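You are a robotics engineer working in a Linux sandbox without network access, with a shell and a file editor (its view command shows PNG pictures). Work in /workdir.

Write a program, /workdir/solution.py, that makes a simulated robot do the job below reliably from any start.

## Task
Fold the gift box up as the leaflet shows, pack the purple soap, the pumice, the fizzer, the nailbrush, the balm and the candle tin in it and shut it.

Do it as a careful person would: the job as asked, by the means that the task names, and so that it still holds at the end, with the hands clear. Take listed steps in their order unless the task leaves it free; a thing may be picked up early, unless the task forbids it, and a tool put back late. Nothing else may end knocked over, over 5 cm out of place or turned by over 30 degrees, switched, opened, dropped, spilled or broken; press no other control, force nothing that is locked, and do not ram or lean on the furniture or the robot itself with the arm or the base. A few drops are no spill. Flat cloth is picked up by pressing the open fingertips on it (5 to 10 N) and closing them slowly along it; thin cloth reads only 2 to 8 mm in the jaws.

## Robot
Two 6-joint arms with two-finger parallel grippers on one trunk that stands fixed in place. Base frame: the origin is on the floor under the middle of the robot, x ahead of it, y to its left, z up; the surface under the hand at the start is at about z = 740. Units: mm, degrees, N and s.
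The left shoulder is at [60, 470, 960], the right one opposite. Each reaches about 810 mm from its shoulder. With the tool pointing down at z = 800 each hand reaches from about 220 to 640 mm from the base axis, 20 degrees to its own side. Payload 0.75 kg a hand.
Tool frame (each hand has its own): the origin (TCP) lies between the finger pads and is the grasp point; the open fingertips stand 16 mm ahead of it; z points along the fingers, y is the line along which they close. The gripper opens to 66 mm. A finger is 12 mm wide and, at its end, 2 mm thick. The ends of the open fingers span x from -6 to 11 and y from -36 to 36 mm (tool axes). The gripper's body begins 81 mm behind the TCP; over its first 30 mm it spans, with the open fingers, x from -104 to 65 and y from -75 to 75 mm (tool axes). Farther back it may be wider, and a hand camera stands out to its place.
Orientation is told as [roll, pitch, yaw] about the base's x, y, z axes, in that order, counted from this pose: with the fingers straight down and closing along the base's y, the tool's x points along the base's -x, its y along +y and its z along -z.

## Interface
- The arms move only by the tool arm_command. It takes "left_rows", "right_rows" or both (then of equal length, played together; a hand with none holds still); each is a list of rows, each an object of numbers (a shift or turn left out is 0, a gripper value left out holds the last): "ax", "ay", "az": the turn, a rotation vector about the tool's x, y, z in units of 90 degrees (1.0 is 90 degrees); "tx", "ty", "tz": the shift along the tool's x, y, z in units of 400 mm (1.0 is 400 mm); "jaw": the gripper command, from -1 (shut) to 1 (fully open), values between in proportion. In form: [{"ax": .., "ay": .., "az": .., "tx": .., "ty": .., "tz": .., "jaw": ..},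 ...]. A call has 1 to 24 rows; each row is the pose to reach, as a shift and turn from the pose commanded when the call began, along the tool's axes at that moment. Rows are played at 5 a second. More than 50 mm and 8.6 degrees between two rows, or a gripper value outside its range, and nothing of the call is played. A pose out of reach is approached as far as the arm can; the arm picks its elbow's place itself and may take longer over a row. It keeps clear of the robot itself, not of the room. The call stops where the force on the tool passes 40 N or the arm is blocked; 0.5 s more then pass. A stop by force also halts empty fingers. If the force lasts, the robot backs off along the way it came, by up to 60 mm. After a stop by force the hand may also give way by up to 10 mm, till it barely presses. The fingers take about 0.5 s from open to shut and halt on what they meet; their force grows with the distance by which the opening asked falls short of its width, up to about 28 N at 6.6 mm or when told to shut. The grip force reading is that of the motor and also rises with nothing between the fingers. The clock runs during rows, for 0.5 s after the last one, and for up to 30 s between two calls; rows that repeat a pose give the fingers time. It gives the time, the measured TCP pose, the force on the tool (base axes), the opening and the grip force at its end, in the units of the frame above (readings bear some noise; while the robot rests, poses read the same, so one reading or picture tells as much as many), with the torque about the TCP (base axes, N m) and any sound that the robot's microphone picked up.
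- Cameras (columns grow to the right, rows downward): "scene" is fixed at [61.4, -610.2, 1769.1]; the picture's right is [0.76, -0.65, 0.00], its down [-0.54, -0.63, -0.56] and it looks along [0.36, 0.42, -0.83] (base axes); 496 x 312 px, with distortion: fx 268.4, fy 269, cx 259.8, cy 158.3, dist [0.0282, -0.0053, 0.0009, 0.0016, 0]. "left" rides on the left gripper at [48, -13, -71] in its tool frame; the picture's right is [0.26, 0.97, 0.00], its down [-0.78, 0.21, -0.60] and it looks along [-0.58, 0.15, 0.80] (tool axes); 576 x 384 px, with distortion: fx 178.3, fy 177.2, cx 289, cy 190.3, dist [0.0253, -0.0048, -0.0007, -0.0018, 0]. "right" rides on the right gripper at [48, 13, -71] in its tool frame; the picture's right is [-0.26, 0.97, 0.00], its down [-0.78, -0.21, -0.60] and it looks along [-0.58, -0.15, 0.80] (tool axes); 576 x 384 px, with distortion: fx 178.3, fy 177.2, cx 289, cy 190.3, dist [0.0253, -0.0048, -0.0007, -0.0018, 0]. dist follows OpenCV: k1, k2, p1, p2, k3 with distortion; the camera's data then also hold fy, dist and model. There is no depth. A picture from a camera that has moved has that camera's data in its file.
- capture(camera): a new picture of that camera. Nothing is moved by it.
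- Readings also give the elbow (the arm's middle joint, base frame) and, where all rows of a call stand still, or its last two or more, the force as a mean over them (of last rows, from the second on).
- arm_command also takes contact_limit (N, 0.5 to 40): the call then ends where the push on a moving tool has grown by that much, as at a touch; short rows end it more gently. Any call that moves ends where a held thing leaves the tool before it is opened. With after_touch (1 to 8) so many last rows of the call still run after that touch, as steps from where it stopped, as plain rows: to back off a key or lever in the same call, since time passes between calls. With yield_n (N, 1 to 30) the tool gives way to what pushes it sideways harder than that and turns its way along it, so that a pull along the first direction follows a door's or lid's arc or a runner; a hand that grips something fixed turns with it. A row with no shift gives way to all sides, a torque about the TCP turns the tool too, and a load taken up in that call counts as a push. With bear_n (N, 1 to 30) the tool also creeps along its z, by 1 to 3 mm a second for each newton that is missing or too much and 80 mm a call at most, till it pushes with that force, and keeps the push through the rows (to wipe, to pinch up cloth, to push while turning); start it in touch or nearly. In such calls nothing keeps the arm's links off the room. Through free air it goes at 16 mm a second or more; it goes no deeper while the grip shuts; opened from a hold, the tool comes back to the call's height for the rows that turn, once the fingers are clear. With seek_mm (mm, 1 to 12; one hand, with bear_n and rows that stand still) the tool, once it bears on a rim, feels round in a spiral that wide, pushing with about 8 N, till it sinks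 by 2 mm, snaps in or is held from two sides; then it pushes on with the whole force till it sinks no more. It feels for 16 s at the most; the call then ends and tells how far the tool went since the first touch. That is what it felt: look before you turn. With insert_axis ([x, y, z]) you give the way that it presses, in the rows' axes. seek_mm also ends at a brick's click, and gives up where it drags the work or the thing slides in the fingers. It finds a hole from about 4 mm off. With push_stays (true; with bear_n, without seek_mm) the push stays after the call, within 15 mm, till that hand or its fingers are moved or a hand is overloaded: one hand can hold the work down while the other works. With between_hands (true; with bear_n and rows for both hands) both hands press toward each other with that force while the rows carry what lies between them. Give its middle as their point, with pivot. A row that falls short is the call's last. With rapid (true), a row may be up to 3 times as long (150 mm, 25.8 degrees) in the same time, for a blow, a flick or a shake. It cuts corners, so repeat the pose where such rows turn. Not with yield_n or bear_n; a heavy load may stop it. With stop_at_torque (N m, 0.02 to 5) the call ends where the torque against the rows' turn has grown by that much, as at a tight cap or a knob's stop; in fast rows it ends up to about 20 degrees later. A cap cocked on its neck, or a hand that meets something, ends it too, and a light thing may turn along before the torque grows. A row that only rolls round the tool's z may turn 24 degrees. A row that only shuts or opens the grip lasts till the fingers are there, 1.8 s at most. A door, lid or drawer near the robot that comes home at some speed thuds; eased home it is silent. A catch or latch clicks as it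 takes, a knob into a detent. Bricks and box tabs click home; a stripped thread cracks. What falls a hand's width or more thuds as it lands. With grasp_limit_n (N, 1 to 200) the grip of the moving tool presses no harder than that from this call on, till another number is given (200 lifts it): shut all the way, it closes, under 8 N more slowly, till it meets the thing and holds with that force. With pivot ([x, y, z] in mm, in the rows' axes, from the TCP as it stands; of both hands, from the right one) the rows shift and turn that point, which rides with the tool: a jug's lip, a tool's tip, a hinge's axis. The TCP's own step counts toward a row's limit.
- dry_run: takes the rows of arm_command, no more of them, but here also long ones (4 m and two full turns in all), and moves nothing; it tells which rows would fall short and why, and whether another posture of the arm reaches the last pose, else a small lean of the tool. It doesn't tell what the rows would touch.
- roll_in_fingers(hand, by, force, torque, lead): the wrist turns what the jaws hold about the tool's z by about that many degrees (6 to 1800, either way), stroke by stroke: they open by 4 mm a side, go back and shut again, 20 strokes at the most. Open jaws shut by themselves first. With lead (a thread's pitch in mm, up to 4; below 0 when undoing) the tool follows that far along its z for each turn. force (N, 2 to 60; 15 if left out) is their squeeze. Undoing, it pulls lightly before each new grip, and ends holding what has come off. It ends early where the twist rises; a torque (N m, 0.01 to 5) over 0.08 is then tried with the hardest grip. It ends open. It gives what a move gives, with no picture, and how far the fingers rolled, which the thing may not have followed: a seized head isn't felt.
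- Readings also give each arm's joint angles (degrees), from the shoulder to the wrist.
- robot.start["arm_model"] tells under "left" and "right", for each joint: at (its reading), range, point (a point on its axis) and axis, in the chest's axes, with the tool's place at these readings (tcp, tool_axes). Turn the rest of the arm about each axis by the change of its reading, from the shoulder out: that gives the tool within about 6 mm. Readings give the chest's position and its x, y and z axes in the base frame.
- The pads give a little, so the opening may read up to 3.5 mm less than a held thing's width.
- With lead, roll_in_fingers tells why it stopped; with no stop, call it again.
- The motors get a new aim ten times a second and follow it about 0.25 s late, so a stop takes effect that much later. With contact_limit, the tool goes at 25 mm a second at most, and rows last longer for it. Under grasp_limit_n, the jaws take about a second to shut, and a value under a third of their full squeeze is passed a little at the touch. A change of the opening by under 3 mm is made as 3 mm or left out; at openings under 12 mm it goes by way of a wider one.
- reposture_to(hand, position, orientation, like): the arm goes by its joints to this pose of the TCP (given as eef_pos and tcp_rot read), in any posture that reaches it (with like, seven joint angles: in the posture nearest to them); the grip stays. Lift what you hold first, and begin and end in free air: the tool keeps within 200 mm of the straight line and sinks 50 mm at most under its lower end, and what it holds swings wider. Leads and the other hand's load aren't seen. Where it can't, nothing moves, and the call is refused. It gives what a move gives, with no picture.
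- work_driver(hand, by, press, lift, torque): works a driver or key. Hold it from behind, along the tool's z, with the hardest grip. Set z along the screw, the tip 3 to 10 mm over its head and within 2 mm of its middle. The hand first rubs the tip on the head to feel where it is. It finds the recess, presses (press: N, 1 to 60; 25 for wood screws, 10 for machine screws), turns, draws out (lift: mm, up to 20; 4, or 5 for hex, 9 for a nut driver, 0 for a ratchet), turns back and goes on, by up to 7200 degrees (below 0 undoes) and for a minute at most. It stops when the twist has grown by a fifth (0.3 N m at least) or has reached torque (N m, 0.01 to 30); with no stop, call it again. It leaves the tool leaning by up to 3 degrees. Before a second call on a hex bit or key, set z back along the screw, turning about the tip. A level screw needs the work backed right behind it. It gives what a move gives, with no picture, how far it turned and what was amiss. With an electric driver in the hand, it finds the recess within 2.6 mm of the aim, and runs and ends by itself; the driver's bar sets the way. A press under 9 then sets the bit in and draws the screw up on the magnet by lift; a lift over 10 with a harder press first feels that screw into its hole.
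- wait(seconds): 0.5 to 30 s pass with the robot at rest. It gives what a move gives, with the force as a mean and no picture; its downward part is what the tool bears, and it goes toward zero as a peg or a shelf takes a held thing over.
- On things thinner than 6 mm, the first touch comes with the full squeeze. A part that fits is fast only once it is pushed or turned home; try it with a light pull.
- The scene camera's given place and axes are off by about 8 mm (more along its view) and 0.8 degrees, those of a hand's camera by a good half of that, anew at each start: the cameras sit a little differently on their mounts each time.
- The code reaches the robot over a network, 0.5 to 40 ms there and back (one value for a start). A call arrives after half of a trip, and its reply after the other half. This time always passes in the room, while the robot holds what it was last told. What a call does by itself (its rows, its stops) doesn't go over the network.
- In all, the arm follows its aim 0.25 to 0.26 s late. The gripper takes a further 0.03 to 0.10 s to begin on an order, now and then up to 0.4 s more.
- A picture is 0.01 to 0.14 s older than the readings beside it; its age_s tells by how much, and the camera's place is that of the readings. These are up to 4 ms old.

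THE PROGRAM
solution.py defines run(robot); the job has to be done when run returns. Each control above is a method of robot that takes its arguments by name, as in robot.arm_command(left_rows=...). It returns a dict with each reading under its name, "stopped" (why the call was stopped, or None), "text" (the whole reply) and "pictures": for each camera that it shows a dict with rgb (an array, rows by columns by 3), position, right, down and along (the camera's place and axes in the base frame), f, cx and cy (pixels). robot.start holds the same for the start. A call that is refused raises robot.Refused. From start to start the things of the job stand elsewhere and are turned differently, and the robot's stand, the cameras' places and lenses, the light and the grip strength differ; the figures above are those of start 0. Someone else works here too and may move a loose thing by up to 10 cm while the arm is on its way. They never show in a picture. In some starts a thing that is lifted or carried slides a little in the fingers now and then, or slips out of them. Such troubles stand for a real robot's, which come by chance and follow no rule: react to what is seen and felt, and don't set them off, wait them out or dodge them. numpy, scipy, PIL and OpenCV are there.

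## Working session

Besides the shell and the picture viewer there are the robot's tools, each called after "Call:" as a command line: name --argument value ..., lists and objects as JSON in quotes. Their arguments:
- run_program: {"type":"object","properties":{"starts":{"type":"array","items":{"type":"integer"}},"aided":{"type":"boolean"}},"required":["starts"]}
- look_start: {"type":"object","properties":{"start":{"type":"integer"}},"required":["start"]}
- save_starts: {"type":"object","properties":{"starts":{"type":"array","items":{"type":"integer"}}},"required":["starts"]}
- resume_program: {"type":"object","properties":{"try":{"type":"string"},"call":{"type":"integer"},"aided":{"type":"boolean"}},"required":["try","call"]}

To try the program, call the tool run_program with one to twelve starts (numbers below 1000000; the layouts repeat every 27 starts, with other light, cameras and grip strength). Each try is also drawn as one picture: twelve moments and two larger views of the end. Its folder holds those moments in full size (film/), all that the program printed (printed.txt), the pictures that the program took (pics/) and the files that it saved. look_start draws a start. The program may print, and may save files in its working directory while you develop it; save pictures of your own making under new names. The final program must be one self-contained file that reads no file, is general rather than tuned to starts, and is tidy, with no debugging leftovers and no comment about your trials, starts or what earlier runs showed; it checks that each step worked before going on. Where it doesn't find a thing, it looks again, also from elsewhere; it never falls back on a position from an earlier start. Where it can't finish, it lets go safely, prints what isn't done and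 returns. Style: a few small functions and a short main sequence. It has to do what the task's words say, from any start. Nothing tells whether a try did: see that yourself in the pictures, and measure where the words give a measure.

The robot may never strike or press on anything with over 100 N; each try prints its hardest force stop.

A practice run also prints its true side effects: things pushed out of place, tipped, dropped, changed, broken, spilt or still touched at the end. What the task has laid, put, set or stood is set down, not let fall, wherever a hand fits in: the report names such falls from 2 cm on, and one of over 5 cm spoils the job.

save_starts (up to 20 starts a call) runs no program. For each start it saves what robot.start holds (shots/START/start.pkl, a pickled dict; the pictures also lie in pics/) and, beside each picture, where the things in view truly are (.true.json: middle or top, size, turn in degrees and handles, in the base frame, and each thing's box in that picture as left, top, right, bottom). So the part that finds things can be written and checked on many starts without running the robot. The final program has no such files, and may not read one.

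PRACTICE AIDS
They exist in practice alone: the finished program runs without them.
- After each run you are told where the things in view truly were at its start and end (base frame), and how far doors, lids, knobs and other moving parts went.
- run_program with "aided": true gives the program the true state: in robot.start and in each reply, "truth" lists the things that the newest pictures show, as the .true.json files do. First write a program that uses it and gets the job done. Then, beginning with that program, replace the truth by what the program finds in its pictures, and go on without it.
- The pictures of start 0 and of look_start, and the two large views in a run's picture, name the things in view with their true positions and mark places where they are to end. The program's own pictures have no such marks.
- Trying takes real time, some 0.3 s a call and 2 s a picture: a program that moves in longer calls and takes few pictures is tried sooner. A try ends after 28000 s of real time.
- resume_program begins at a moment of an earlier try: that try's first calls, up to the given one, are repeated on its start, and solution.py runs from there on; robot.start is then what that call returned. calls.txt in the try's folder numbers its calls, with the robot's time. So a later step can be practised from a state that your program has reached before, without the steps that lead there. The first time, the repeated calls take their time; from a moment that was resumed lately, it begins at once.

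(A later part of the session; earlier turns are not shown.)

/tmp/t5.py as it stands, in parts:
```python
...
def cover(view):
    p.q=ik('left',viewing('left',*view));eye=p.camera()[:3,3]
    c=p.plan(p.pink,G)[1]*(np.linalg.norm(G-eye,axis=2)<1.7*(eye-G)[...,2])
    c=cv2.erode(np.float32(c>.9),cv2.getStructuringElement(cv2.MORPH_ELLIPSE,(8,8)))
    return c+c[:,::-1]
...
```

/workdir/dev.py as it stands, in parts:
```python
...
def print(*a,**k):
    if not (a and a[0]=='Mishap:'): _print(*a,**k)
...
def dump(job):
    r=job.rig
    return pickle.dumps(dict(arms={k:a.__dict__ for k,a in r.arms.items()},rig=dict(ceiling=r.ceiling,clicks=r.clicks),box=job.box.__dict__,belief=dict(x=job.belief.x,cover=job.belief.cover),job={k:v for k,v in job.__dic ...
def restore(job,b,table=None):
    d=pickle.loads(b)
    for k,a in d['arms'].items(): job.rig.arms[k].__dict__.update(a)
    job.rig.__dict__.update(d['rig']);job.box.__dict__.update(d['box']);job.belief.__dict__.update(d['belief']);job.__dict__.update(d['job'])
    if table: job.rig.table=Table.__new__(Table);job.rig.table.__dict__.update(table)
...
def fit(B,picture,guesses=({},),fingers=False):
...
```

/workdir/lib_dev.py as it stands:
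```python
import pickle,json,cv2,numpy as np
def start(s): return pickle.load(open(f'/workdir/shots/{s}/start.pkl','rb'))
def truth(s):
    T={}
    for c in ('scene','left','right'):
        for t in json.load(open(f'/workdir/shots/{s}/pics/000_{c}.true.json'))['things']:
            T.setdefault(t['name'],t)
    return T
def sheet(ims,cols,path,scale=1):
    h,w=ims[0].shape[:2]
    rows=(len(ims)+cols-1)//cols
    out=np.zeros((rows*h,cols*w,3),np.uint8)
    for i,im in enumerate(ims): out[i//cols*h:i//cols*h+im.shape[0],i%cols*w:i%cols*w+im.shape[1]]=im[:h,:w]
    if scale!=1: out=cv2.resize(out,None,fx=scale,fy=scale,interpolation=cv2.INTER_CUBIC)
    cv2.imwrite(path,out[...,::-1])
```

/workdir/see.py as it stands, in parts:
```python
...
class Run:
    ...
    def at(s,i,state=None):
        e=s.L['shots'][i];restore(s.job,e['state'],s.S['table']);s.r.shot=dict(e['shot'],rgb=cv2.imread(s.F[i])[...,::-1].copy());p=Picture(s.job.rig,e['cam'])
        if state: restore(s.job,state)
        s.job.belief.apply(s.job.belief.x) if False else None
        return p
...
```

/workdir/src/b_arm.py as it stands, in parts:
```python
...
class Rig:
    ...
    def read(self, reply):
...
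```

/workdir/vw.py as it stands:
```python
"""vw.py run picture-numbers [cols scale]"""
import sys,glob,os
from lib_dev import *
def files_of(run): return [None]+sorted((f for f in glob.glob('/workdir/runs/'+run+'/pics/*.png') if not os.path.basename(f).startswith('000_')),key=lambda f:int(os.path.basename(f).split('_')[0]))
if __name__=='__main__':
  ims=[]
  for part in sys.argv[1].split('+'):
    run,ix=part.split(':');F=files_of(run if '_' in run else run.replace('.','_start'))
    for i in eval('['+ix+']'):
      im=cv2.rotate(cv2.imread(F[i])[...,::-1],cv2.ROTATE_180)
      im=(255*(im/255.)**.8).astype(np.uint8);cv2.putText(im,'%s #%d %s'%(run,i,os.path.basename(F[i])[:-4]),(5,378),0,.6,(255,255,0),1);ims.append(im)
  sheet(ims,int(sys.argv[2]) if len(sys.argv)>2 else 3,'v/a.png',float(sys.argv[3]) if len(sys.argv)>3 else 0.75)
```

```bash
cd /workdir && cat src/g_pack.py dev.py build.py summ.py replay.py
```

```text
# ---------------------------------------------------------------- moving the things

# In the box: a thing's place across it, and the heading along which the fingers hold it there.
# The first three share one half of the box, the last three the other.
SLOTS = {"pumice": (43, 0), "purple soap": (-7, 0), "balm": (-52, 90), "nailbrush": (3, 0), "candle tin": (-43, 90), "fizzer": (46, 90)}


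def width_of(name):
    return np.ptp(ITEMS[name].outline[:, 1])


def outline_in_box(job, name):
    return tf(inv(job.box.place) @ job.items[name], ITEMS[name].outline)


def is_packed(job, name):
    """Whether a thing lies in the box and leaves room for the wings and the flap."""
    return name in job.items and (abs(outline_in_box(job, name)[:, :2] - [0, 4]) < [80, 83]).all()


def gripping_item(place, way, floor=0):
    """The hand astride a thing, turned, tilted and leaning so, with its lowest fingertip on the floor."""
    turn, tilt, lean = way
    height = floor + OPEN / 2 * np.sin(np.radians(abs(lean))) + 5 * np.sin(np.radians(abs(tilt)))
    return tool_at(place[:3, 3] + [0, 0, height], straddling(heading(place[:3, 0]) + turn, lean, tilt))


def item_ways(name, tilts=(0,), leans=(0,), skews=(0,)):
    turns = [(turn, 0) for turn in range(0, 360, 30)] if is_round(name) else [(90 * flip + s, s) for flip in FLIPS for s in skews]
    return [((turn, tilt, lean), 0.4 * abs(tilt) + 0.16 * lean ** 2 + abs(skew)) for turn, skew in turns for tilt in tilts for lean in leans]


def eyeing(grip):
    """The pose over a grip from which the thing is in view."""
    return raised(grip @ pose(p=(0, 0, -70)), 45)


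def take(job, side, name, way, floor=0):
    """Come over a thing, look at it again, grip it and lift it."""
    rig, arm, before = job.rig, job.rig.arms[side], job.items[name]
    rig.travel(jaw={side: min(OPEN, width_of(name) + (12 if floor else 24))}, **{side: eyeing(gripping_item(before, way))})
    if not job.spot(name, [Picture(rig, side)], 0.42) or np.linalg.norm((job.items[name] - before)[:2, 3]) > 25:
        raise Trouble("the %s does not lie where it did" % name)
    turn = wrapped(heading(job.items[name][:3, 0]) - heading(before[:3, 0]), 180) * (not is_round(name))
    grip = gripping_item(on_table(*job.items[name][:2, 3], heading(before[:3, 0]) + turn), way, floor)
    rig.follow(side, [raised(grip, 40), raised(grip, 30)], 30)
    rig.follow(side, [raised(grip, 10)])
    if arm.lag() > 5:
        raise Trouble("a finger came down on the %s" % name)
    level, held = rig.land(side, grip, fingertip(), 0), raised(grip, 6 - abs(way[2]) / 2.2)
    rig.follow(side, [raised(held, level)] * 2)
    rig.follow(side, [raised(held, level)] * 4, jaw=[0], limit=22)
    note("take", name, side, way, "level %.1f w %.1f" % (level, arm.width))
    must_hold(arm, name)
    outline = tf(job.items[name], ITEMS[name].outline) + [0, 0, floor]
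    arm.load = tf(inv(held), np.r_[outline, outline + [0, 0, ITEMS[name].height]])
    rig.follow(side, [raised(grip, 45)], 15)
    must_hold(arm, name)


def must_hold(arm, name):
    if arm.width < 10:
        arm.load = arm.load[:0]
    if not -12 < arm.width - width_of(name) < 8:
        raise Trouble("the %s is not held well" % name)


def set_down(job, side, name, grip, place):
    """Lower the thing into its place and let go."""
    must_hold(job.rig.arms[side], name)
    job.rig.follow(side, [raised(grip, 36)], 20)
    job.rig.put_down(side)
    job.items[name] = place
    job.rig.follow(side, [eyeing(grip)], 30)


def blank_track(job):
    """Points of the flat blank wherever it may yet be taken."""
    places = [between(job.box.place, home(job.box, "sides"), f) for f in np.linspace(0, 1, 6)] + [home(job.box, key) for key in HOMES]
    return cKDTree(np.concatenate([tf(place, OUTLINE[1][::3]) for place in places])[:, :2])


def is_handy(job, point):
    """Whether a thing there is out of the blank's way and can be taken from straight above."""
    reach = min(np.linalg.norm((point - shoulder(side))[:2]) for side in SIGN)
    return (point[0] > 265 and reach < 565 and job.rig.gap(point[None])[0] > 95
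            and (job.box.angle["front"] > 45 or blank_track(job).query(point[:2])[0] > 80))


def park(job, name):
    """Put a thing down on bare table toward the end where it lies, as far from the others as can be."""
    rig, place = job.rig, job.items[name]
    others = cKDTree([p[:3, 3] for other, p in job.items.items() if other != name])
    row = [np.array([x, y * np.sign(place[1, 3]), TABLE]) for x in range(280, 621, 20) for y in (490, 510)]
    spots = [(min(others.query(p)[0], 130) - 0.02 * np.linalg.norm(p - place[:3, 3]), p) for p in row
             if is_handy(job, p) and others.query(p)[0] > 75 and rig.table.is_bare(p + [0, 40 * np.sign(p[1]), 0])]
    spots = sorted(spots, key=lambda s: -s[0])[:8:2]

    def moved(side, spot):
        turn = heading(spot - shoulder(side)) - heading(place[:3, 3] - shoulder(side))
        return on_table(*spot[:2], heading(place[:3, 0]) + turn)

    ways = item_ways(name, range(-40, 41, 10), (-23, -17, -9, 0, 9, 17, 23), (-24, -12, 0, 12, 24))
    side, (way, target) = choose(rig, lambda side: [
        ([eyeing(gripping_item(place, way))] + [raised(gripping_item(p, way), h) for p in (place, moved(side, spot)) for h in (0, 70)],
         cost - 0.5 * merit, OPEN, 24, (way, moved(side, spot))) for merit, spot in spots for way, cost in ways])
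    take(job, side, name, way)
    rig.follow(side, [raised(gripping_item(target, way), 45)], 25)
    set_down(job, side, name, gripping_item(target, way), target)


def slot(job, name):
    """A thing's place in the box; those on the lid's side of the table go to the back."""
    if not job.halves:
        first, second = np.split(np.array([outline_in_box(job, other)[:, 1].mean() for other in SLOTS]), 2)
        job.halves = dict(zip(SLOTS, np.repeat([44, -35] if first.sum() > second.sum() else [-35, 44], 3)))
    return job.box.place @ pose(rz(SLOTS[name][1] + 90), (SLOTS[name][0], job.halves[name], 0))


def pack(job, name):
    """Carry a thing low, round the raised lid, into its place in the box."""
    rig, box, place = job.rig, job.box, job.items[name]
    u, v = outline_in_box(job, name).mean(0)[:2]
    within = max(abs(u), abs(v)) < 85
    if not (within or is_handy(job, place[:3, 3])):
        return park(job, name)
    near = -148 * np.sign(box.place[0, 0])

    def route(flip, turn):
        """Above the table, above the walls, and on the floor of the box."""
        R = ry(-13 * (v > 100)) @ straddling(box.yaw() + 90 - 90 * flip)
        corners = [(0.75 * near, 420, 60), (near, 320, 74), (near, 90, 78)] if v > 100 else [(np.clip(u, -50, 50), -160, 72)]
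        end = gripping_item(slot(job, name), (turn, 0, 0), CARD)
        return [tool_at(box.point(*corner), R) for corner in ([] if within else corners)] + [raised(end, 70), end]

    def options(side):
        grips = [(gripping_item(place, way), way) for way, _ in item_ways(name)]
        return [([eyeing(grip), grip, *path, eyeing(path[-1])], 0.05 * np.linalg.norm(untwist(inv(grip) @ path[0])[3:]),
                 width_of(name), 60, (way, flip, turn))
                for flip in FLIPS for turn in (90, 270) for path in [route(flip, turn)] for grip, way in grips
                if np.linalg.norm(untwist(inv(path[0]) @ path[-1])[3:]) < 100]

    side, (way, flip, turn) = choose(rig, options)
    take(job, side, name, way, CARD * within)
    rig.follow(side, [raised(rig.arms[side].goal(), 28 * within)] + route(flip, turn)[:-1], 25)
    job.belief.loosen(3, {})
    job.belief.fit(Picture(rig, side))
    set_down(job, side, name, route(flip, turn)[-1], slot(job, name))
    picture = Picture(rig, side)
    job.belief.loosen(3, {})
    job.belief.fit(picture)
    job.spot(name, [picture])
    rig.follow(side, [raised(T, 40) for T in route(flip, turn)[-3::-1]], 40)
"""dev harness: loads src/*.py into one namespace, logs belief against truth"""
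import glob,pickle,sys,time,copy,traceback,os
import numpy as np
np.set_printoptions(precision=1,suppress=True,linewidth=250)
SPY=None
def short(a):
    if isinstance(a,np.ndarray) and a.shape==(4,4): return '(%.0f,%.0f,%.0f)'%(a[0,3],a[1,3],heading(a[:3,0]))
    if isinstance(a,(float,np.floating)): return '%.2f'%a if abs(a)<1 else '%.0f'%a
    if isinstance(a,(tuple,list)): return '('+','.join(map(short,a))+')'
    return str(a)
_print=print
def print(*a,**k):
    if not (a and a[0]=='Mishap:'): _print(*a,**k)
def note(*a):
    if SPY: SPY.say(' '.join(map(short,a)))
for f in sorted(glob.glob(os.environ.get('SRC','/workdir/src')+'/*.py')): exec(compile(open(f).read(),f,'exec'))
TRUE={'front wall':'front','wall top':'rim','inner wall':'inner','back wall':'back','lid':'lid','lid flap':'flap'}
for a,m in (('left','-'),('right','+')):
    TRUE.update({a+' side':'side'+m,a+' lid wing':'wing'+m,a+' back ear':'back ear'+m,a+' front ear':'front ear'+m})
def abbr(k): return k.replace('front ear','fe').replace('back ear','be').replace('side','s').replace('wing','w')
def dump(job):
    r=job.rig
    return pickle.dumps(dict(arms={k:a.__dict__ for k,a in r.arms.items()},rig=dict(ceiling=r.ceiling,clicks=r.clicks),box=job.box.__dict__,belief=dict(x=job.belief.x,cover=job.belief.cover),job={k:v for k,v in job.__dict__.items() if k not in('rig','box','belief')}))
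def restore(job,b,table=None):
    d=pickle.loads(b)
    for k,a in d['arms'].items(): job.rig.arms[k].__dict__.update(a)
    job.rig.__dict__.update(d['rig']);job.box.__dict__.update(d['box']);job.belief.__dict__.update(d['belief']);job.__dict__.update(d['job'])
    if table: job.rig.table=Table.__new__(Table);job.rig.table.__dict__.update(table)
class Spy:
    def __init__(s,robot):
        s._r=robot;s.start=robot.start;s.Refused=getattr(robot,'Refused',Exception);s.n=0;s.marks={};s.fits=[];s.things={};s.ang={};s.fresh=set();s.trace=[];s.clock=0;s.job=None;s.npic=0;s.f=open('log.txt','w');s.last='';s.take(robot.start)
    def say(s,t): s.f.write('%4d %4.0f %s\n'%(s.n,s.clock,t));s.f.flush()
    def take(s,r):
        if 'clock' in r: s.clock=r['clock']
        if r.get('truth'):
            s.fresh=set()
            for t in r['truth']:
                n=t['name'].replace('gift box ','');s.things[n]=t;s.fresh.add(TRUE.get(n,n))
                if n in TRUE: s.ang[TRUE[n]]=t["now"]
        for l in r.get('text','').split('\n'):
            if 'heard' in l: s.say('! '+l[:150])
    def __getattr__(s,name):
        def call(**kw):
            r=getattr(s._r,name)(**kw);s.n+=1;s.take(r)
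            if 'clock' in r and s.job: s.trace.append((s.n,name,{k:np.r_[a.aim,a.bias,a.offset,a.flex] for k,a in s.job.rig.arms.items()},{k:v for k,v in r.items() if k not in('pictures','truth','text')}))
            if name=='capture':
                s.npic+=1;c=kw['camera'];r['pictures'][c]['index']=s.npic;p=r['pictures'][c]
                s.shots[s.npic]=dict(cam=c,call=s.n,shot={k:v for k,v in p.items() if k!='rgb'},ang=dict(s.ang),fresh=set(s.fresh),things=dict(s.things),state=dump(s.job))
            return r
        return call
    def place(s):
        b=s.things.get('gift box');return on_table(*b['centre'][:2],b['yaw']) if b else np.eye(4)
    def truth(s):
        b=s.things.get('gift box',{})
        return '%s%s%s '%('' if 'gift box' in s.fresh else '?',short(s.place()),' tilt%s'%b['tilt'] if b.get('tilt') else '')+' '.join('%s=%.0f'%(abbr(k),v) for k,v in s.ang.items() if abs(v)>1.5 and k in s.fresh)
    def save(s):
        t=s.job.rig.table
        pickle.dump(dict(marks=s.marks,table=t and t.__dict__),open('states.pkl','wb'));pickle.dump(dict(shots=s.shots,fits=s.fits,trace=s.trace),open('log.pkl','wb'))
def mark(job,what):
    s=SPY;s.marks[s.n]=(what,dump(job),dict(s.ang),dict(s.things));s.last=what
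    s.say('== %s | box %s %s'%(what,short(job.box.place),' '.join('%s=%.0f'%(abbr(k),v) for k,v in job.box.angle.items() if abs(v)>1.5)))
def load(arm,tip): return np.linalg.lstsq(arm.compliance(arm.q,tip),arm.aim+arm.bias-arm.q,rcond=None)[0]
def peek(job,side,tag):
    s=SPY;s.capture(camera=side);a=job.rig.arms[side];F=s.place();tip=fingertip()
    s.say('peek %s #%d %s | %s p%s e%s L%s w%.1f'%(tag,s.npic,s.truth(),side,tf(inv(F)@a.now(),tip).round(0),F[:3,:3].T@(tf(a.now(),tip)-tf(a.goal(),tip)),F[:3,:3].T@load(a,tip),a.width))
_fit=Belief.fit
def fit(B,picture,guesses=({},),fingers=False):
    s=SPY
    if not s: return _fit(B,picture,guesses,fingers)
    before=dump(s.job);ok=_fit(B,picture,guesses,fingers);i=picture.shot.get('index',0);who=sys._getframe(1).f_code.co_name
    s.fits.append(dict(index=i,state=before,guesses=guesses,fingers=fingers,ok=ok,who=who,after=dump(s.job)))
    e=s.shots[i];b=e['things'].get('gift box');sd=np.sqrt(np.diag(B.cover));o='fit %s #%d %s %s%s %s'%(who,i,picture.arm.side[0],'ok' if ok else 'BAD',' BAFFLED'*int(B.baffled),max(B.last)[1:])
    if not fingers and b:
        T=on_table(*b['centre'][:2],b['yaw']);o+=' err%s%s%s'%(short(on_table(*(B.box.place-T)[:2,3],B.box.yaw()-b['yaw'])),'' if 'gift box' in e['fresh'] else '?',' tilt%s'%b['tilt'] if b.get('tilt') else '')
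        for k in NAMES[1:]:
            d=B.box.angle[k]-e['ang'].get(k,0)
            if k in s.job.creases or (abs(d)>4 and k in e['fresh']): o+=' %s=%.0f~%.1f/%.0f%s'%(abbr(k),B.box.angle[k],sd[B.ANGLES+NAMES.index(k)-1],e['ang'].get(k,0),'' if k in e['fresh'] else '?')
    s.say(o);return ok
Belief.fit=fit
_spot=Job.spot
def spot(job,name,pictures,*least):
    global note
    keep=note;seen=[];note=lambda *a:seen.append(a) if a[0]=='spot' else keep(*a)
    try: ok=_spot(job,name,pictures,*least)
    finally: note=keep
    s=SPY;t=s.things.get(name);b=max([a for a in seen if not ok or a[3] is job.items[name]],key=lambda a:a[2])
    s.say('spot %s %s %.2f %s #%d true %s%s%s'%(name,'ok' if ok else 'BAD',b[2],short(b[3]),s.npic,t and short(on_table(*t['centre'][:2],t['yaw'])),'' if name in s.fresh else '?',t and ' z%.0f tilt%s'%(t['centre'][2],t.get('tilt'))))
    return ok
Job.spot=spot
def session(steps=None,resume=None):
    def run(robot):
        global SPY
        s=SPY=Spy(robot);s.shots={}
        if resume: s.start=dict(s.start,pictures=pickle.load(open('/workdir/shots/0/start.pkl','rb'))['pictures'])
        job=s.job=Job(s);t0=time.process_time()
        if resume and resume[0]:
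            d=pickle.load(open('/workdir/runs/%s/states.pkl'%resume[0],'rb'));s.n=resume[1];what,b,ang,things=d['marks'][max(k for k in d['marks'] if k<=s.n)];restore(job,b,d['table']);s.ang={**ang,**s.ang};s.things={**things,**s.things}
            if s.n not in d['marks']:
                for n,_,A,_ in pickle.load(open('/workdir/runs/%s/log.pkl'%resume[0],'rb'))['trace']:
                    for k,a in job.rig.arms.items():
                        if n<=s.n: a.aim,a.bias,a.offset,a.flex=A[k].reshape(4,6);a.told=a.command();a.jaw=s.start[k+'_width']
            clicks=job.rig.clicks;job.rig.read(s.start);job.rig.clicks=clicks
        try:
            for step in steps or STEPS: step(job)
            print('DONE',end=' ')
        except Exception as e:
            s.say(traceback.format_exc()[-900:]);print('FAILED at',s.last,':',repr(e)[:100],end=' ')
        try: steps or job.rig.free();steps or job.rig.travel()
        except Exception as e: s.say(repr(e))
        print('t=%.0f cpu=%.0f'%(s.clock,time.process_time()-t0));s.save()
    return run
import glob,re,sys
text=''.join(open(f).read() for f in sorted(glob.glob('/workdir/src/*.py')))
text=''.join(l for l in text.splitlines(True) if not re.match(r'\s*(note\(|peek\(|mark\(|self\.last =)',l))
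text=re.sub(r'\n+(# -{20,} )',r'\n\n\n\1',text)
compile(text,'solution.py','exec')
open(sys.argv[1] if sys.argv[1:] else '/workdir/solution.py','w').write(text)
print(len(text.splitlines()),'lines; longest',max(map(len,text.splitlines())))
"""summ.py NNN: per start, the steps with their counts, and the troubles"""
import sys,glob,re,itertools
for d in sorted(glob.glob('runs/%s_start*'%sys.argv[1])):
    L=open(d+'/log.txt').read().split('\n');out=[];last=None
    for l in L:
        m=re.match(r' *(\d+) +(\d+) == (.*?) \|',l)
        if m:
            w=re.sub(r'fold (up|in) the |the |purple | wall| tin','',m[3]).replace('put aside ','p:').replace('pack ','k:').replace('front ear','fe').replace('back ear','be').replace('prise up a side','prise').replace('straighten blank','str')
            if w==last: out[-1][1]+=1
            else: out.append([w,1,''])
            last=w
        elif 'no room' in l and out: out[-1][2]+='c'
        elif 'TROUBLE' in l and out: out[-1][2]+='[%s %s]'%(l.split()[0],l.split('TROUBLE ')[1][:34])
        elif ' lever ' in l and out and int(re.search(r'lean (\d+)',l)[1])<=36: out[-1][2]+='x'
    print(d.split('_start')[1],' '.join(w+('*%d'%n if n>1 else '')+t for w,n,t in out if n>1 or t),'|',open(d+'/printed.txt').read().strip()[-70:])
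"""replay.py runs...: redo the stored fits with the present code; compare verdicts and errors"""
exec(open('/workdir/see.py').read())
from multiprocessing import Pool
from collections import Counter
def one(run):
    R=Run(run);out=[]
    for f in R.L['fits']:
        if f['fingers'] or f['who']=='<genexpr>': continue
        i=f['index'];e=R.L['shots'][i];p=R.at(i,f['state']);B=R.job.belief;ok=B.fit(p,f['guesses']);b=e['things']['gift box']
        err=max([abs(B.box.angle[k]-e['ang'][k]) for k in NAMES[1:] if k in e['fresh'] and k in R.job.creases[:1] and np.sqrt(B.cover[50+NAMES.index(k)][50+NAMES.index(k)])<2]+[0])
        d=np.linalg.norm(B.box.place[:2,3]-b['centre'][:2]) if 'gift box' in e['fresh'] else 0
        out.append((run,i,f['who'],f['ok'],ok,B.baffled,err,d,max(B.last)[1:]))
    return out
A=sum(Pool(2).map(one,sys.argv[1:]),[])
for who in sorted({a[2] for a in A}):
    S=[a for a in A if a[2]==who];print('%-11s n %3d  bad before %3d now %3d baffled %2d  wrong-ok %d'%(who,len(S),sum(not a[3] for a in S),sum(not a[4] for a in S),sum(a[5] for a in S),sum(a[4] and (a[6]>7 or a[7]>12) for a in S)))
print([('%s#%d'%a[:2],round(a[6]),round(a[7]),a[3]) for a in A if a[4] and (a[6]>7 or a[7]>12)]);print('baffled',[('%s#%d'%a[:2],a[2][:3],a[8]) for a in A if a[5]]);print('lock',[a[8] for a in A if a[2]=='lock_front'])
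```

```bash
cd /workdir && cat xp.py; cat solution.py | head -20; ls runs | tail -30; cat runs/079_start293/printed.txt | tail -30; cat see.py; cat fake.py
```

```text
exec(open('/workdir/dev.py').read())
def setup(job,force=True):
    rig=job.rig;side='right';arm=rig.arms[side];SPY.capture(camera=side)
    f=min((1,-1),key=lambda f:tf(arm.now(),fingertip(f,57))[0]);tip=fingertip(f,57)
    out=SPY.place()[:3,0].copy();out[2]=0
    if force: arm.bias=arm.compliance(arm.q,tip)@(down(19)-5*out);arm.told=arm.command()
    arm.adrift=False;arm.jaw=37;T0=arm.now();P=tf(T0,tip);axis=np.cross(out,[0,0,1])
    lean0=np.degrees(np.arctan2(T0[:3,2]@out,-T0[2,2]))
    def at(dl,h=0,u=0,tip=tip): return tool_at(P+[0,0,h]+u*out,Rotation.from_rotvec(axis*dl,degrees=True).as_matrix()@T0[:3,:3],tip)
    def look(tag):
        SPY.capture(camera=side);b=SPY.things['gift box'];note(tag,'#%d'%SPY.npic,b['centre'],b['yaw'],'tilt',b.get('tilt'),'s+',SPY.ang.get('side+'),'w %.1f'%arm.width,'tip',tf(arm.now(),fingertip(f,arm.width)).round(1))
    note('lean0',lean0,f,P);look('start')
    return rig,side,arm,tip,at,look,f,out
exec(open('/workdir/xp.py').read())
def xp(job):
    rig,side,arm,tip,at,look,f,out=setup(job,False);arm.jaw=66
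    rig.follow(side,[at(0,-41)]);look('low')
    rig.follow(side,[at(-24,-44)]);look('half')
    rig.follow(side,[at(-48,-47)]);look('upright')
    rig.follow(side,[at(-48,5)]);look('up')
run=session([xp],('',187))
073_start76
073_start80
074_start103
074_start130
074_start57
074_start58
074_start60
074_start61
074_start62
074_start64
074_start65
074_start68
074_start78
074_start98
075_start98
076_start270
076_start271
076_start272
076_start275
076_start279
076_start285
076_start286
076_start287
076_start289
076_start290
076_start293
076_start295
077_start293
078_start293
079_start293
DONE t=274 cpu=0
"""offline perception harness"""
exec(open('/workdir/dev.py').read())
from lib_dev import sheet,start
from vw import files_of
class Rep:
    def __init__(s): s.start=start(0)
    def capture(s,camera): return dict(pictures={camera:s.shot})
class Run:
    def __init__(s,run):
        s.run=run.replace('.','_start');s.L=pickle.load(open('/workdir/runs/%s/log.pkl'%s.run,'rb'));s.S=pickle.load(open('/workdir/runs/%s/states.pkl'%s.run,'rb'));s.F=files_of(s.run);s.r=Rep();s.job=Job(s.r)
    def at(s,i,state=None):
        e=s.L['shots'][i];restore(s.job,e['state'],s.S['table']);s.r.shot=dict(e['shot'],rgb=cv2.imread(s.F[i])[...,::-1].copy());p=Picture(s.job.rig,e['cam'])
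        if state: restore(s.job,state)
        s.job.belief.apply(s.job.belief.x) if False else None
        return p
def draw(p,box=None,text='',pts=()):
    im=p.shot['rgb'].copy();im[p.clear<.5]=im[p.clear<.5]//2+np.uint8([0,30,0])
    if box:
        E=p.box_edges(box)
        for q in p.project(E[0]) if len(E[0]) else []: cv2.circle(im,tuple(np.int32(q+.5)),1,(0,255,255),-1)
    for P in pts: cv2.polylines(im,[np.int32(p.project(P))],True,(255,255,0),1)
    im=cv2.rotate(im,cv2.ROTATE_180);cv2.putText(im,text,(5,375),0,.6,(255,255,0),1);return im
"""offline run of the plan on a robot that goes where it is told; perception is stubbed"""
import os,sys;os.makedirs('/tmp/fk',exist_ok=True);os.chdir('/tmp/fk');sys.path.insert(0,'/workdir')
from lib_dev import start,truth
exec(open('/workdir/dev.py').read())
class Fake:
    class Refused(Exception): pass
    def __init__(s,n):
        s.start=dict(start(n));s.truth=truth(n);s.T={k:pose(Rotation.from_euler('xyz',s.start[k+'_tcp_rot'],degrees=True).as_matrix()@DOWN,s.start[k+'_eef_pos']) for k in SIGN};s.w={k:66 for k in SIGN};s.t=0;s.n=0;s.warned=set()
    def rep(s):
        r=dict(clock=s.t,stopped=None,text='',pictures=s.start['pictures'])
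        for k,T in s.T.items():
            a=SPY.job.rig.arms[k];T=fk(k,a.aim)
            r.update({k+'_eef_pos':T[:3,3],k+'_tcp_rot':Rotation.from_matrix(T[:3,:3]@DOWN).as_euler('xyz',degrees=True),k+'_joint angles':np.insert(ik(k,T),2,0),k+'_width':s.w[k]+25*(a.jaw>5)*('roll' not in SPY.last),k+'_finger_force':10,k+'_ft_force':ZERO})
        return r
    def warn(s,what,*a):
        f=sys._getframe(2);st=[]
        while f: st.append(f.f_code.co_name if f.f_code.co_name in("call","move","follow","arm_command") else "%s:%d"%(f.f_code.co_name,f.f_lineno));f=f.f_back
        st=[x for x in st if x not in('call','move','follow','arm_command')][:2];key=(what,SPY.last,st[0])
        if key not in s.warned: s.warned.add(key);SPY.say('WARN %s %s %s %s'%(what,SPY.last,st,a))
    def arm_command(s,**kw):
        s.n+=1;T0=dict(s.T);n=max(len(kw.get(k+'_rows',[])) for k in SIGN);s.t+=n*.2+.5;job=SPY.job
        tree=cKDTree(np.concatenate([tf(job.box.panel(k),OUTLINE[1][OUTLINE[0]==i]) for i,k in enumerate(NAMES)]))
        for i in range(n):
            for k in SIGN:
                if k+'_rows' not in kw: continue
                r=kw[k+'_rows'][i];T=T0[k]@twist(np.array([r[a] for a in('tx','ty','tz','ax','ay','az')])*np.repeat([400,90],3));d=untwist(inv(s.T[k])@T)
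                if np.linalg.norm(d[:3])>50 or np.linalg.norm(d[3:])>8.6 or abs(r['jaw'])>1: s.warn('LONG ROW',k,d)
                s.T[k]=T;s.w[k]=(r['jaw']+1)*33
                P=tf(T,hand_points(s.w[k]))
                if np.maximum(P[:,0]-178,P[:,2]-835).min()<0: s.warn('ROBOT',k)
                if job.rig.gap(P).min()<5: s.warn('LEAFLET',k)
                g=tree.query(P[:len(GRIPPER_BODY)],distance_upper_bound=12)[0].min()
                a=job.rig.arms[k]
                if 'pack' in SPY.last and len(a.load) and tf(T,fingertip())[2]>800:
                    g2=tree.query(np.r_[P,tf(T,a.load)],distance_upper_bound=20)[0].min()
                    if g2<11: s.warn('LANE',k,round(g2))
                if g<8 and any(w in SPY.last for w in('pack','put')): s.warn('BOX',k,round(g))
            g=cKDTree(tf(s.T['left'],hand_points(s.w['left']))).query(tf(s.T['right'],hand_points(s.w['right'])),distance_upper_bound=20)[0].min()
            if g<18: s.warn('GAP',round(g))
        return s.rep()
    def reposture_to(s,hand,position,orientation,like): s.n+=1;s.t+=1;s.T[hand]=pose(Rotation.from_euler('xyz',orientation,degrees=True).as_matrix()@DOWN,position);return s.rep()
    def wait(s,seconds): s.t+=seconds;s.n+=1;return s.rep()
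rng=np.random.default_rng(int(os.environ.get('SEED',0)))
def survey(job):
    T=SPY._r.truth
    for p in job.pictures(WIDE_VIEWS[2:0:-1]+WIDE_VIEWS[1:]+WIDE_VIEWS[:1]+LOW_VIEWS): pass
    b=T['gift box'];job.box.place=on_table(*b['centre'][:2],b['yaw'])
    for i,n in enumerate(ITEMS):
        t=T.get(n,dict(centre=[300,500*(1 if i<3 else -1)],yaw=0));job.items[n]=on_table(*t['centre'][:2],0 if is_round(n) else t['yaw'])
    t=job.rig.table=Table.__new__(Table);G=grid(t.CORNER,(850,620),8);t.bare=np.ones(G.shape[:2],np.float32)
    x0=max(600,max(c[:,0].max() for c in job.box.corners())+20);L=(G[...,0]>x0)&(abs(G[...,1])<300)
    for p in job.items.values():
        if p[0,3]>x0-60: L&=G[...,1]*np.sign(p[1,3])<abs(p[1,3])-70
    t.gaps=np.minimum(cv2.distanceTransform(np.uint8(~L),cv2.DIST_L2,5)*8,120)
def review(job):
    job.rig.rise();box=job.box
    if sys._getframe(1).f_locals.get('trouble'): job.expect([]);return
    g=dict(job.guesses[-1] if len(job.guesses)<3 or job.guesses[-1].get(job.creases[0])!=112 else job.guesses[-2]);box.angle.update(g)
    if box.angle['back']==40: box.angle['back']=32
    if True: d=rng.normal(size=3)*[7,7,2.5];box.place=on_table(*box.place[:2,3]+d[:2],box.yaw()+d[2])
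    job.rig.ceiling=max(110,max(c[:,2].max() for c in box.corners())-TABLE+40);job.expect([])
def fit(B,p,guesses=({},),fingers=False):
    if len(guesses)==3: B.box.angle['back']=17
STEPS[0]=Job.survey=survey;Job.review=review;Job.check=lambda *a:None;Job.spot=lambda *a:True;Belief.fit=fit
Picture=lambda *a:None;peek=lambda *a:None;must_hold=must_pinch=lambda *a:True
def seek(job,name): raise RuntimeError('seek '+name)
Job.seek=seek
_lock=lock_front
def lock_front(job,*a): job.rig.clicks=2;_lock(job,*a)
for n in map(int,sys.argv[1:]):
    os.makedirs('/tmp/fk/%d'%n,exist_ok=True);os.chdir('/tmp/fk/%d'%n);print(n,end=' ');session()(Fake(n));L=open('log.txt').read().split('\n')
    print('   carries:',[L[i-1].split('|')[0][13:].strip() for i,l in enumerate(L) if 'no room' in l],'parked',sum('== put' in l for l in L))
    for l in L:
        if 'WARN' in l or 'TROUBLE' in l: print('  ',l[:170])
```

```bash
cd /workdir && ls runs/076_start279 runs/076_start279/pics | head -30; cat runs/076_start279/printed.txt | head -40; sed -n '1,6p' runs/076_start279/calls.txt | cut -c1-400; wc -l runs/076_start279/calls.txt; grep -n -i "stop\|force" runs/076_start279/calls.txt | head
```

```text
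runs/076_start279:
calls.txt
film
film.png
pics
printed.txt
solution.py

runs/076_start279/pics:
000_left.json
000_left.png
000_right.json
000_right.png
000_scene.json
000_scene.png
006_left.json
006_left.png
007_right.json
007_right.png
010_left.json
010_left.png
011_right.json
011_right.png
014_left.json
014_left.png
015_right.json
015_right.png
019_left.json
019_left.png
020_right.json
Mishap: stopped in row 7 (left hand): the force on the tool passed its limit at 40 N (the readings are from after the stop); the commanded pose is now the measured one
Mishap: stopped in row 8 (right hand): the force on the tool passed its limit at 40 N (the readings are from after the stop); the commanded pose is now the measured one
Mishap: the wing- is not between the fingers
Mishap: the wing- is not between the fingers
Mishap: the wing- is not between the fingers
Mishap: the wing- is not between the fingers
Mishap: the wing- is not between the fingers
Mishap: the wing- is not between the fingers
Mishap: the wing- is not between the fingers
Mishap: the wing- is not between the fingers
Mishap: could not raise the back wall
Mishap: the wing- is not between the fingers
Mishap: the wing- is not between the fingers
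Mishap: the wing- is not between the fingers
Mishap: the wing- is not between the fingers
Mishap: the wing- is not between the fingers
Mishap: the wing- is not between the fingers
Mishap: the wing- is not between the fingers
Mishap: could not raise the back wall
Not done: fold lid, pack things, shut box
1 0.8 s reposture_to
2 1.5 s reposture_to
3 4.5 s arm_command
4 5.5 s wait
5 5.5 s capture
6 5.6 s capture
920 runs/076_start279/calls.txt
```

```bash
cd /workdir && grep -h " stand " runs/07[2-5]_*/log.txt | awk '{print $4, $NF}' | sort | awk '{a[$1]=a[$1]" "$2} END{for(k in a) print k":"a[k]}' | cut -c1-700; echo; grep -h -A3 " lever " runs/07[2-5]_*/log.txt | grep -E "lever|fit review" | cut -c1-170 | head -60
```

```text
wing+: 1.8 1.8 1.8 1.8 1.9 1.9 1.9 1.9 1.9 1.9 2.0 2.0 2.0 2.0 2.0 2.3 2.3 2.4
side-: 1.7 1.7 1.7 1.7 1.7 1.7 1.7 1.8 1.8 1.8 1.8 1.8 1.8 1.8 1.8 1.8 1.8 1.8 1.8 1.8 1.8 1.8 1.8 1.8 1.8 1.8 1.8 1.8 1.8 1.8 1.8 1.8 1.8 1.9 1.9 1.9 1.9 1.9 1.9 1.9 1.9 1.9 1.9 1.9 1.9 1.9 1.9 1.9 1.9 1.9 1.9 1.9 1.9 1.9 1.9 2.0 2.0 2.0 2.0 2.0 2.0 2.0 2.0 2.0 2.0 2.0 2.0 2.0 2.1 2.2 2.2 2.3 2.3 2.3 2.4 3.2 3.8 4.6 5.0 5.1 7.6
inner: 1.7 1.8 1.8 1.8 1.8 1.8 1.8 1.8 1.8 1.8 1.9 1.9 1.9 1.9 1.9 2.0 2.0 2.1 2.2
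wing-: 1.8 1.8 1.9 1.9 1.9 1.9 1.9 1.9 1.9 2.0 2.0 2.0 2.0 2.1 2.3 2.3 2.4 4.9
side+: 1.8 1.8 1.8 1.8 1.8 1.8 1.8 1.8 1.8 1.8 1.8 1.8 1.8 1.9 1.9 1.9 1.9 1.9 1.9 2.0 2.0 2.0 2.0 2.0 2.0 2.0 2.0 2.0 2.1 2.2 2.2 2.2 2.2 2.3 2.3 2.3 2.4 3.4 3.4 4.0 6.7
flap: 0.0 1.7 1.8 1.8 1.8 1.8 1.8 1.8 1.8 1.8 1.8 1.9 1.9 1.9 2.0 2.0 2.0 2.0 2.1

 105  136 lever side+ left (30,12,1) level 2.4 lean 24 w 37.5 drift -10.3 trim 0.0
 116  157 lever side+ left (30,12,1) level 0.7 lean 48 w 47.0 drift -12.1 trim 0.0
 122  167 fit review #26 l ok (52, 2) err(1,-3,1) s+=20~2.8/28
 149  222 lever side- right (0,0,-1) level 3.0 lean 48 w 47.3 drift -4.0 trim 0.0
 155  232 fit review #30 r ok (48, 2) err(-0,-5,-0)
 240  409 lever inner right (0,0,1) level 2.3 lean 48 w 46.2 drift -6.1 trim 0.0
 246  419 fit review #45 r ok (54, 14) err(-3,2,-0)
 144  198 lever side+ left (30,12,1) level 1.9 lean 48 w 47.0 drift -4.7 trim 0.0
 149  208 fit review #27 l ok (51, 1) err(-1,-4,-0)
 174  258 lever side- right (0,0,1) level 1.2 lean 48 w 47.3 drift -5.0 trim 0.0
 180  268 fit review #31 r ok (79, 3) err(0,1,0)
 241  396 lever inner right (0,0,1) level 1.4 lean 48 w 49.6 drift -8.1 trim 0.0
 247  406 fit review #42 r ok (58, 13) err(-2,1,-0)
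 422  730 lever flap left (0,0,1) level 0.2 lean 48 w 39.8 drift -3.3 trim 0.0
 428  740 fit review #83 l ok (44, 0) err(-2,-3,-1)
 451  784 lever wing+ left (0,0,1) level -0.1 lean 24 w 27.7 drift -12.0 trim 0.0
 462  804 lever wing+ left (0,0,1) level -0.2 lean 48 w 39.3 drift -12.0 trim 0.0
 468  815 fit review #88 l ok (67, 11) err(-1,-4,0) w+=19~2.5/27
 480  833 lever wing- left (0,0,-1) level 0.2 lean 48 w 39.8 drift -5.2 trim 0.0
 486  843 fit review #90 l ok (112, 7) err(-0,-4,-1)
 126  161 lever side- left (-60,-24,1) level 4.7 lean 48 w 47.2 drift -5.6 trim 0.0
 132  172 fit review #26 l ok (77, 1) err(1,4,1)
 157  213 lever side+ right (-30,-12,-1) level 2.7 lean 48 w 46.9 drift -11.0 trim 0.0
 162  222 fit review #30 r ok (54, 2) err(2,5,0)
 165  228 fit review #31 l ok (106, 2) err(1,4,1)
 223  361 lever inner right (0,0,1) level 2.3 lean 48 w 46.0 drift -5.5 trim 0.0
 229  371 fit review #41 r ok (47, 13) err(3,5,0)
 390  661 lever flap left (0,0,1) level 0.8 lean 48 w 39.6 drift -4.0 trim 0.0
 396  671 fit review #80 l ok (45, 0) err(1,3,0) be-=89~3.6/80
 419  711 lever wing+ left (0,0,1) level 0.9 lean 24 w 30.4 drift -6.3 trim 0.0
 430  731 lever wing+ left (0,0,1) level 0.4 lean 48 w 39.1 drift -12.1 trim 0.0
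 436  741 fit review #85 l ok (63, 13) err(3,2,1) w+=20~2.5/29 be-=89~4.7/80
 448  759 lever wing- left (0,0,-1) level 1.2 lean 48 w 39.4 drift -4.6 trim 0.0
 454  769 fit review #87 l ok (113, 9) err(3,2,1) be-=88~5.0/80
 126  173 lever side+ left (0,0,1) level 1.9 lean 48 w 47.5 drift -6.6 trim 0.0
 132  183 fit review #26 l ok (57, 1) err(2,-5,-1)
 157  223 lever side- left (60,12,1) level 1.5 lean 24 w 41.9 drift -6.7 trim 0.0
 168  243 lever side- left (60,12,1) level 1.7 lean 48 w 46.8 drift -12.3 trim 0.0
 174  254 fit review #32 l ok (55, 3) err(-4,-12,-1) s-=20~2.8/28
 240  395 lever inner left (0,0,1) level 1.6 lean 48 w 45.9 drift -6.3 trim 0.0
 246  406 fit review #44 l ok (35, 2) err(1,-7,-0)
 412  709 lever flap right (0,0,1) level 1.4 lean 48 w 39.8 drift -5.7 trim 0.0
 418  719 fit review #83 r ok (59, 5) err(-1,-6,-1) be+=89~4.2/80
 443  763 lever wing+ right (0,0,1) level -0.2 lean 48 w 39.9 drift -5.4 trim 0.0
 449  773 fit review #87 r ok (107, 8) err(-1,-6,-1) be+=89~5.1/80
 459  788 lever wing- right (0,0,-1) level 0.7 lean 24 w 29.1 drift -8.0 trim 0.0
 470  810 lever wing- right (0,0,-1) level -0.2 lean 48 w 38.8 drift -12.4 trim 0.0
 475  819 fit review #90 r ok (59, 17) err(-6,-4,-1) be+=89~5.5/80 w-=20~2.8/33
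 146  199 lever side- left (-60,-12,-1) level 3.6 lean 48 w 47.6 drift -4.6 trim 0.0
 152  209 fit review #31 l ok (58, 1) err(1,-6,-0)
 180  260 lever side+ right (-60,-12,-1) level 2.7 lean 36 w 36.5 drift -12.8 trim 0.0
 191  282 lever side+ right (-60,-12,-1) level 2.5 lean 48 w 47.0 drift -12.6 trim 0.0
 197  293 fit review #37 r ok (54, 4) err(-2,-0,-1) s+=20~2.8/28
 264  434 lever inner right (0,0,1) level 2.4 lean 48 w 49.3 drift -8.3 trim 0.0
 269  444 fit review #50 r ok (62, 16) err(-2,-0,-0)
 439  764 lever flap left (0,0,1) level 1.9 lean 48 w 39.7 drift -2.0 trim 0.0
 445  775 fit review #91 l ok (44, 1) err(-1,-2,-0) be-=90~3.5/82
 468  817 lever wing+ left (0,0,1) level 1.8 lean 24 w 27.3 drift -9.6 trim 0.0
 479  838 lever wing+ left (0,0,1) level 1.1 lean 48 w 39.4 drift -11.2 trim 0.0
 485  848 fit review #96 l ok (60, 17) err(-1,-4,-0) w+=19~2.5/27 be-=90~4.6/82
```

```bash
cd /workdir && cp -r src old/src_076 && cat > margins.py <<'EOF'
"""margins.py runs: for the first fit of each review with a crease at stake, the score of the right angle against the best wrong one"""
exec(open('/workdir/see.py').read())
from multiprocessing import Pool
def one(run):
    R=Run(run);out=[]
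    for f in R.L['fits']:
        if f['who']!='review': continue
        i=f['index'];e=R.L['shots'][i];p=R.at(i,f['state']);B=R.job.belief
        if not R.job.creases or len(f['guesses'])<2: continue
        k=R.job.creases[0]
        if np.sqrt(B.cover[50+NAMES.index(k)][50+NAMES.index(k)])<8 or k not in e['ang']: continue
        res=[]
        for g in f['guesses']:
            restore(R.job,f['state']);ok=B.fit(p,[g]);res.append((max(B.last)[0],round(B.box.angle[k]),round(np.sqrt(B.cover[50+NAMES.index(k)][50+NAMES.index(k)]),1),ok))
        t=e['ang'][k];right=[r for r in res if abs(r[1]-t)<12 and r[3]];wrong=[r for r in res if abs(r[1]-t)>=12 and r[3]]
        out.append((run,i,k,round(t),max(right) if right else None,max(wrong) if wrong else None))
    return out
A=sum(Pool(2).map(one,sys.argv[1:]),[])
pickle.dump(A,open('/tmp/margins.pkl','wb'))
import collections
D=collections.defaultdict(list)
for a in A:
    if a[4] and a[5]: D[(re.sub('[+-]','',a[2]),int(a[3]//30*30))].append(a[4][0]-a[5][0])
    elif a[5]: print('only wrong',a)
for k in sorted(D): print(k,sorted(D[k]))
EOF
time python3 margins.py $(ls -d runs/074_start* | sed 's/runs\///;s/_start/./')
```

```text
only wrong ('074.103', 120, 'back', 16, None, (102, 32, np.float64(0.8), np.True_))
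only wrong ('074.57', 129, 'back', 0, None, (61, 38, np.float64(6.9), np.True_))
only wrong ('074.60', 116, 'back', 0, None, (26, 14, np.float64(1.0), np.True_))
only wrong ('074.60', 121, 'back', 0, None, (36, 34, np.float64(1.0), np.True_))
only wrong ('074.61', 113, 'back', 0, None, (41, 31, np.float64(2.8), np.True_))
only wrong ('074.62', 120, 'back', 0, None, (44, 40, np.float64(9.1), np.True_))
only wrong ('074.62', 121, 'back', 0, None, (86, 33, np.float64(0.9), np.True_))
only wrong ('074.64', 117, 'back', 0, None, (45, 33, np.float64(3.0), np.True_))
only wrong ('074.65', 109, 'back', 0, None, (43, 33, np.float64(2.7), np.True_))
only wrong ('074.68', 119, 'back', 0, None, (44, 40, np.float64(9.1), np.True_))
only wrong ('074.68', 120, 'back', 0, None, (87, 32, np.float64(0.9), np.True_))
only wrong ('074.78', 118, 'back', 0, None, (33, 40, np.float64(9.0), np.True_))
only wrong ('074.78', 130, 'back', 0, None, (50, 29, np.float64(4.4), np.True_))
('back', 0) [0, 0, 0]
('back ear', -30) [0, 0, 0, 1, 1, 1, 2, 2, 2, 3, 3, 4, 12, 13, 16, 16, 17, 17, 17, 17, 19, 20, 21, 26]
('flap', 0) [2]
('flap', 60) [0]
('front ear', -30) [0, 0, 0, 0, 0, 0, 0, 0, 13, 15, 20, 21]
('lid', 90) [-14, -13, -6, -2, -1, 1, 3, 18, 23]
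('side', 60) [7, 32, 35, 35, 36, 37, 37, 37, 45]
('wing', 60) [0, 21, 23, 32]
('wing', 90) [3, 12, 13, 22, 23, 27, 28, 30, 33, 38]
real	0m54.492s
user	1m46.545s
sys	0m0.709s
```

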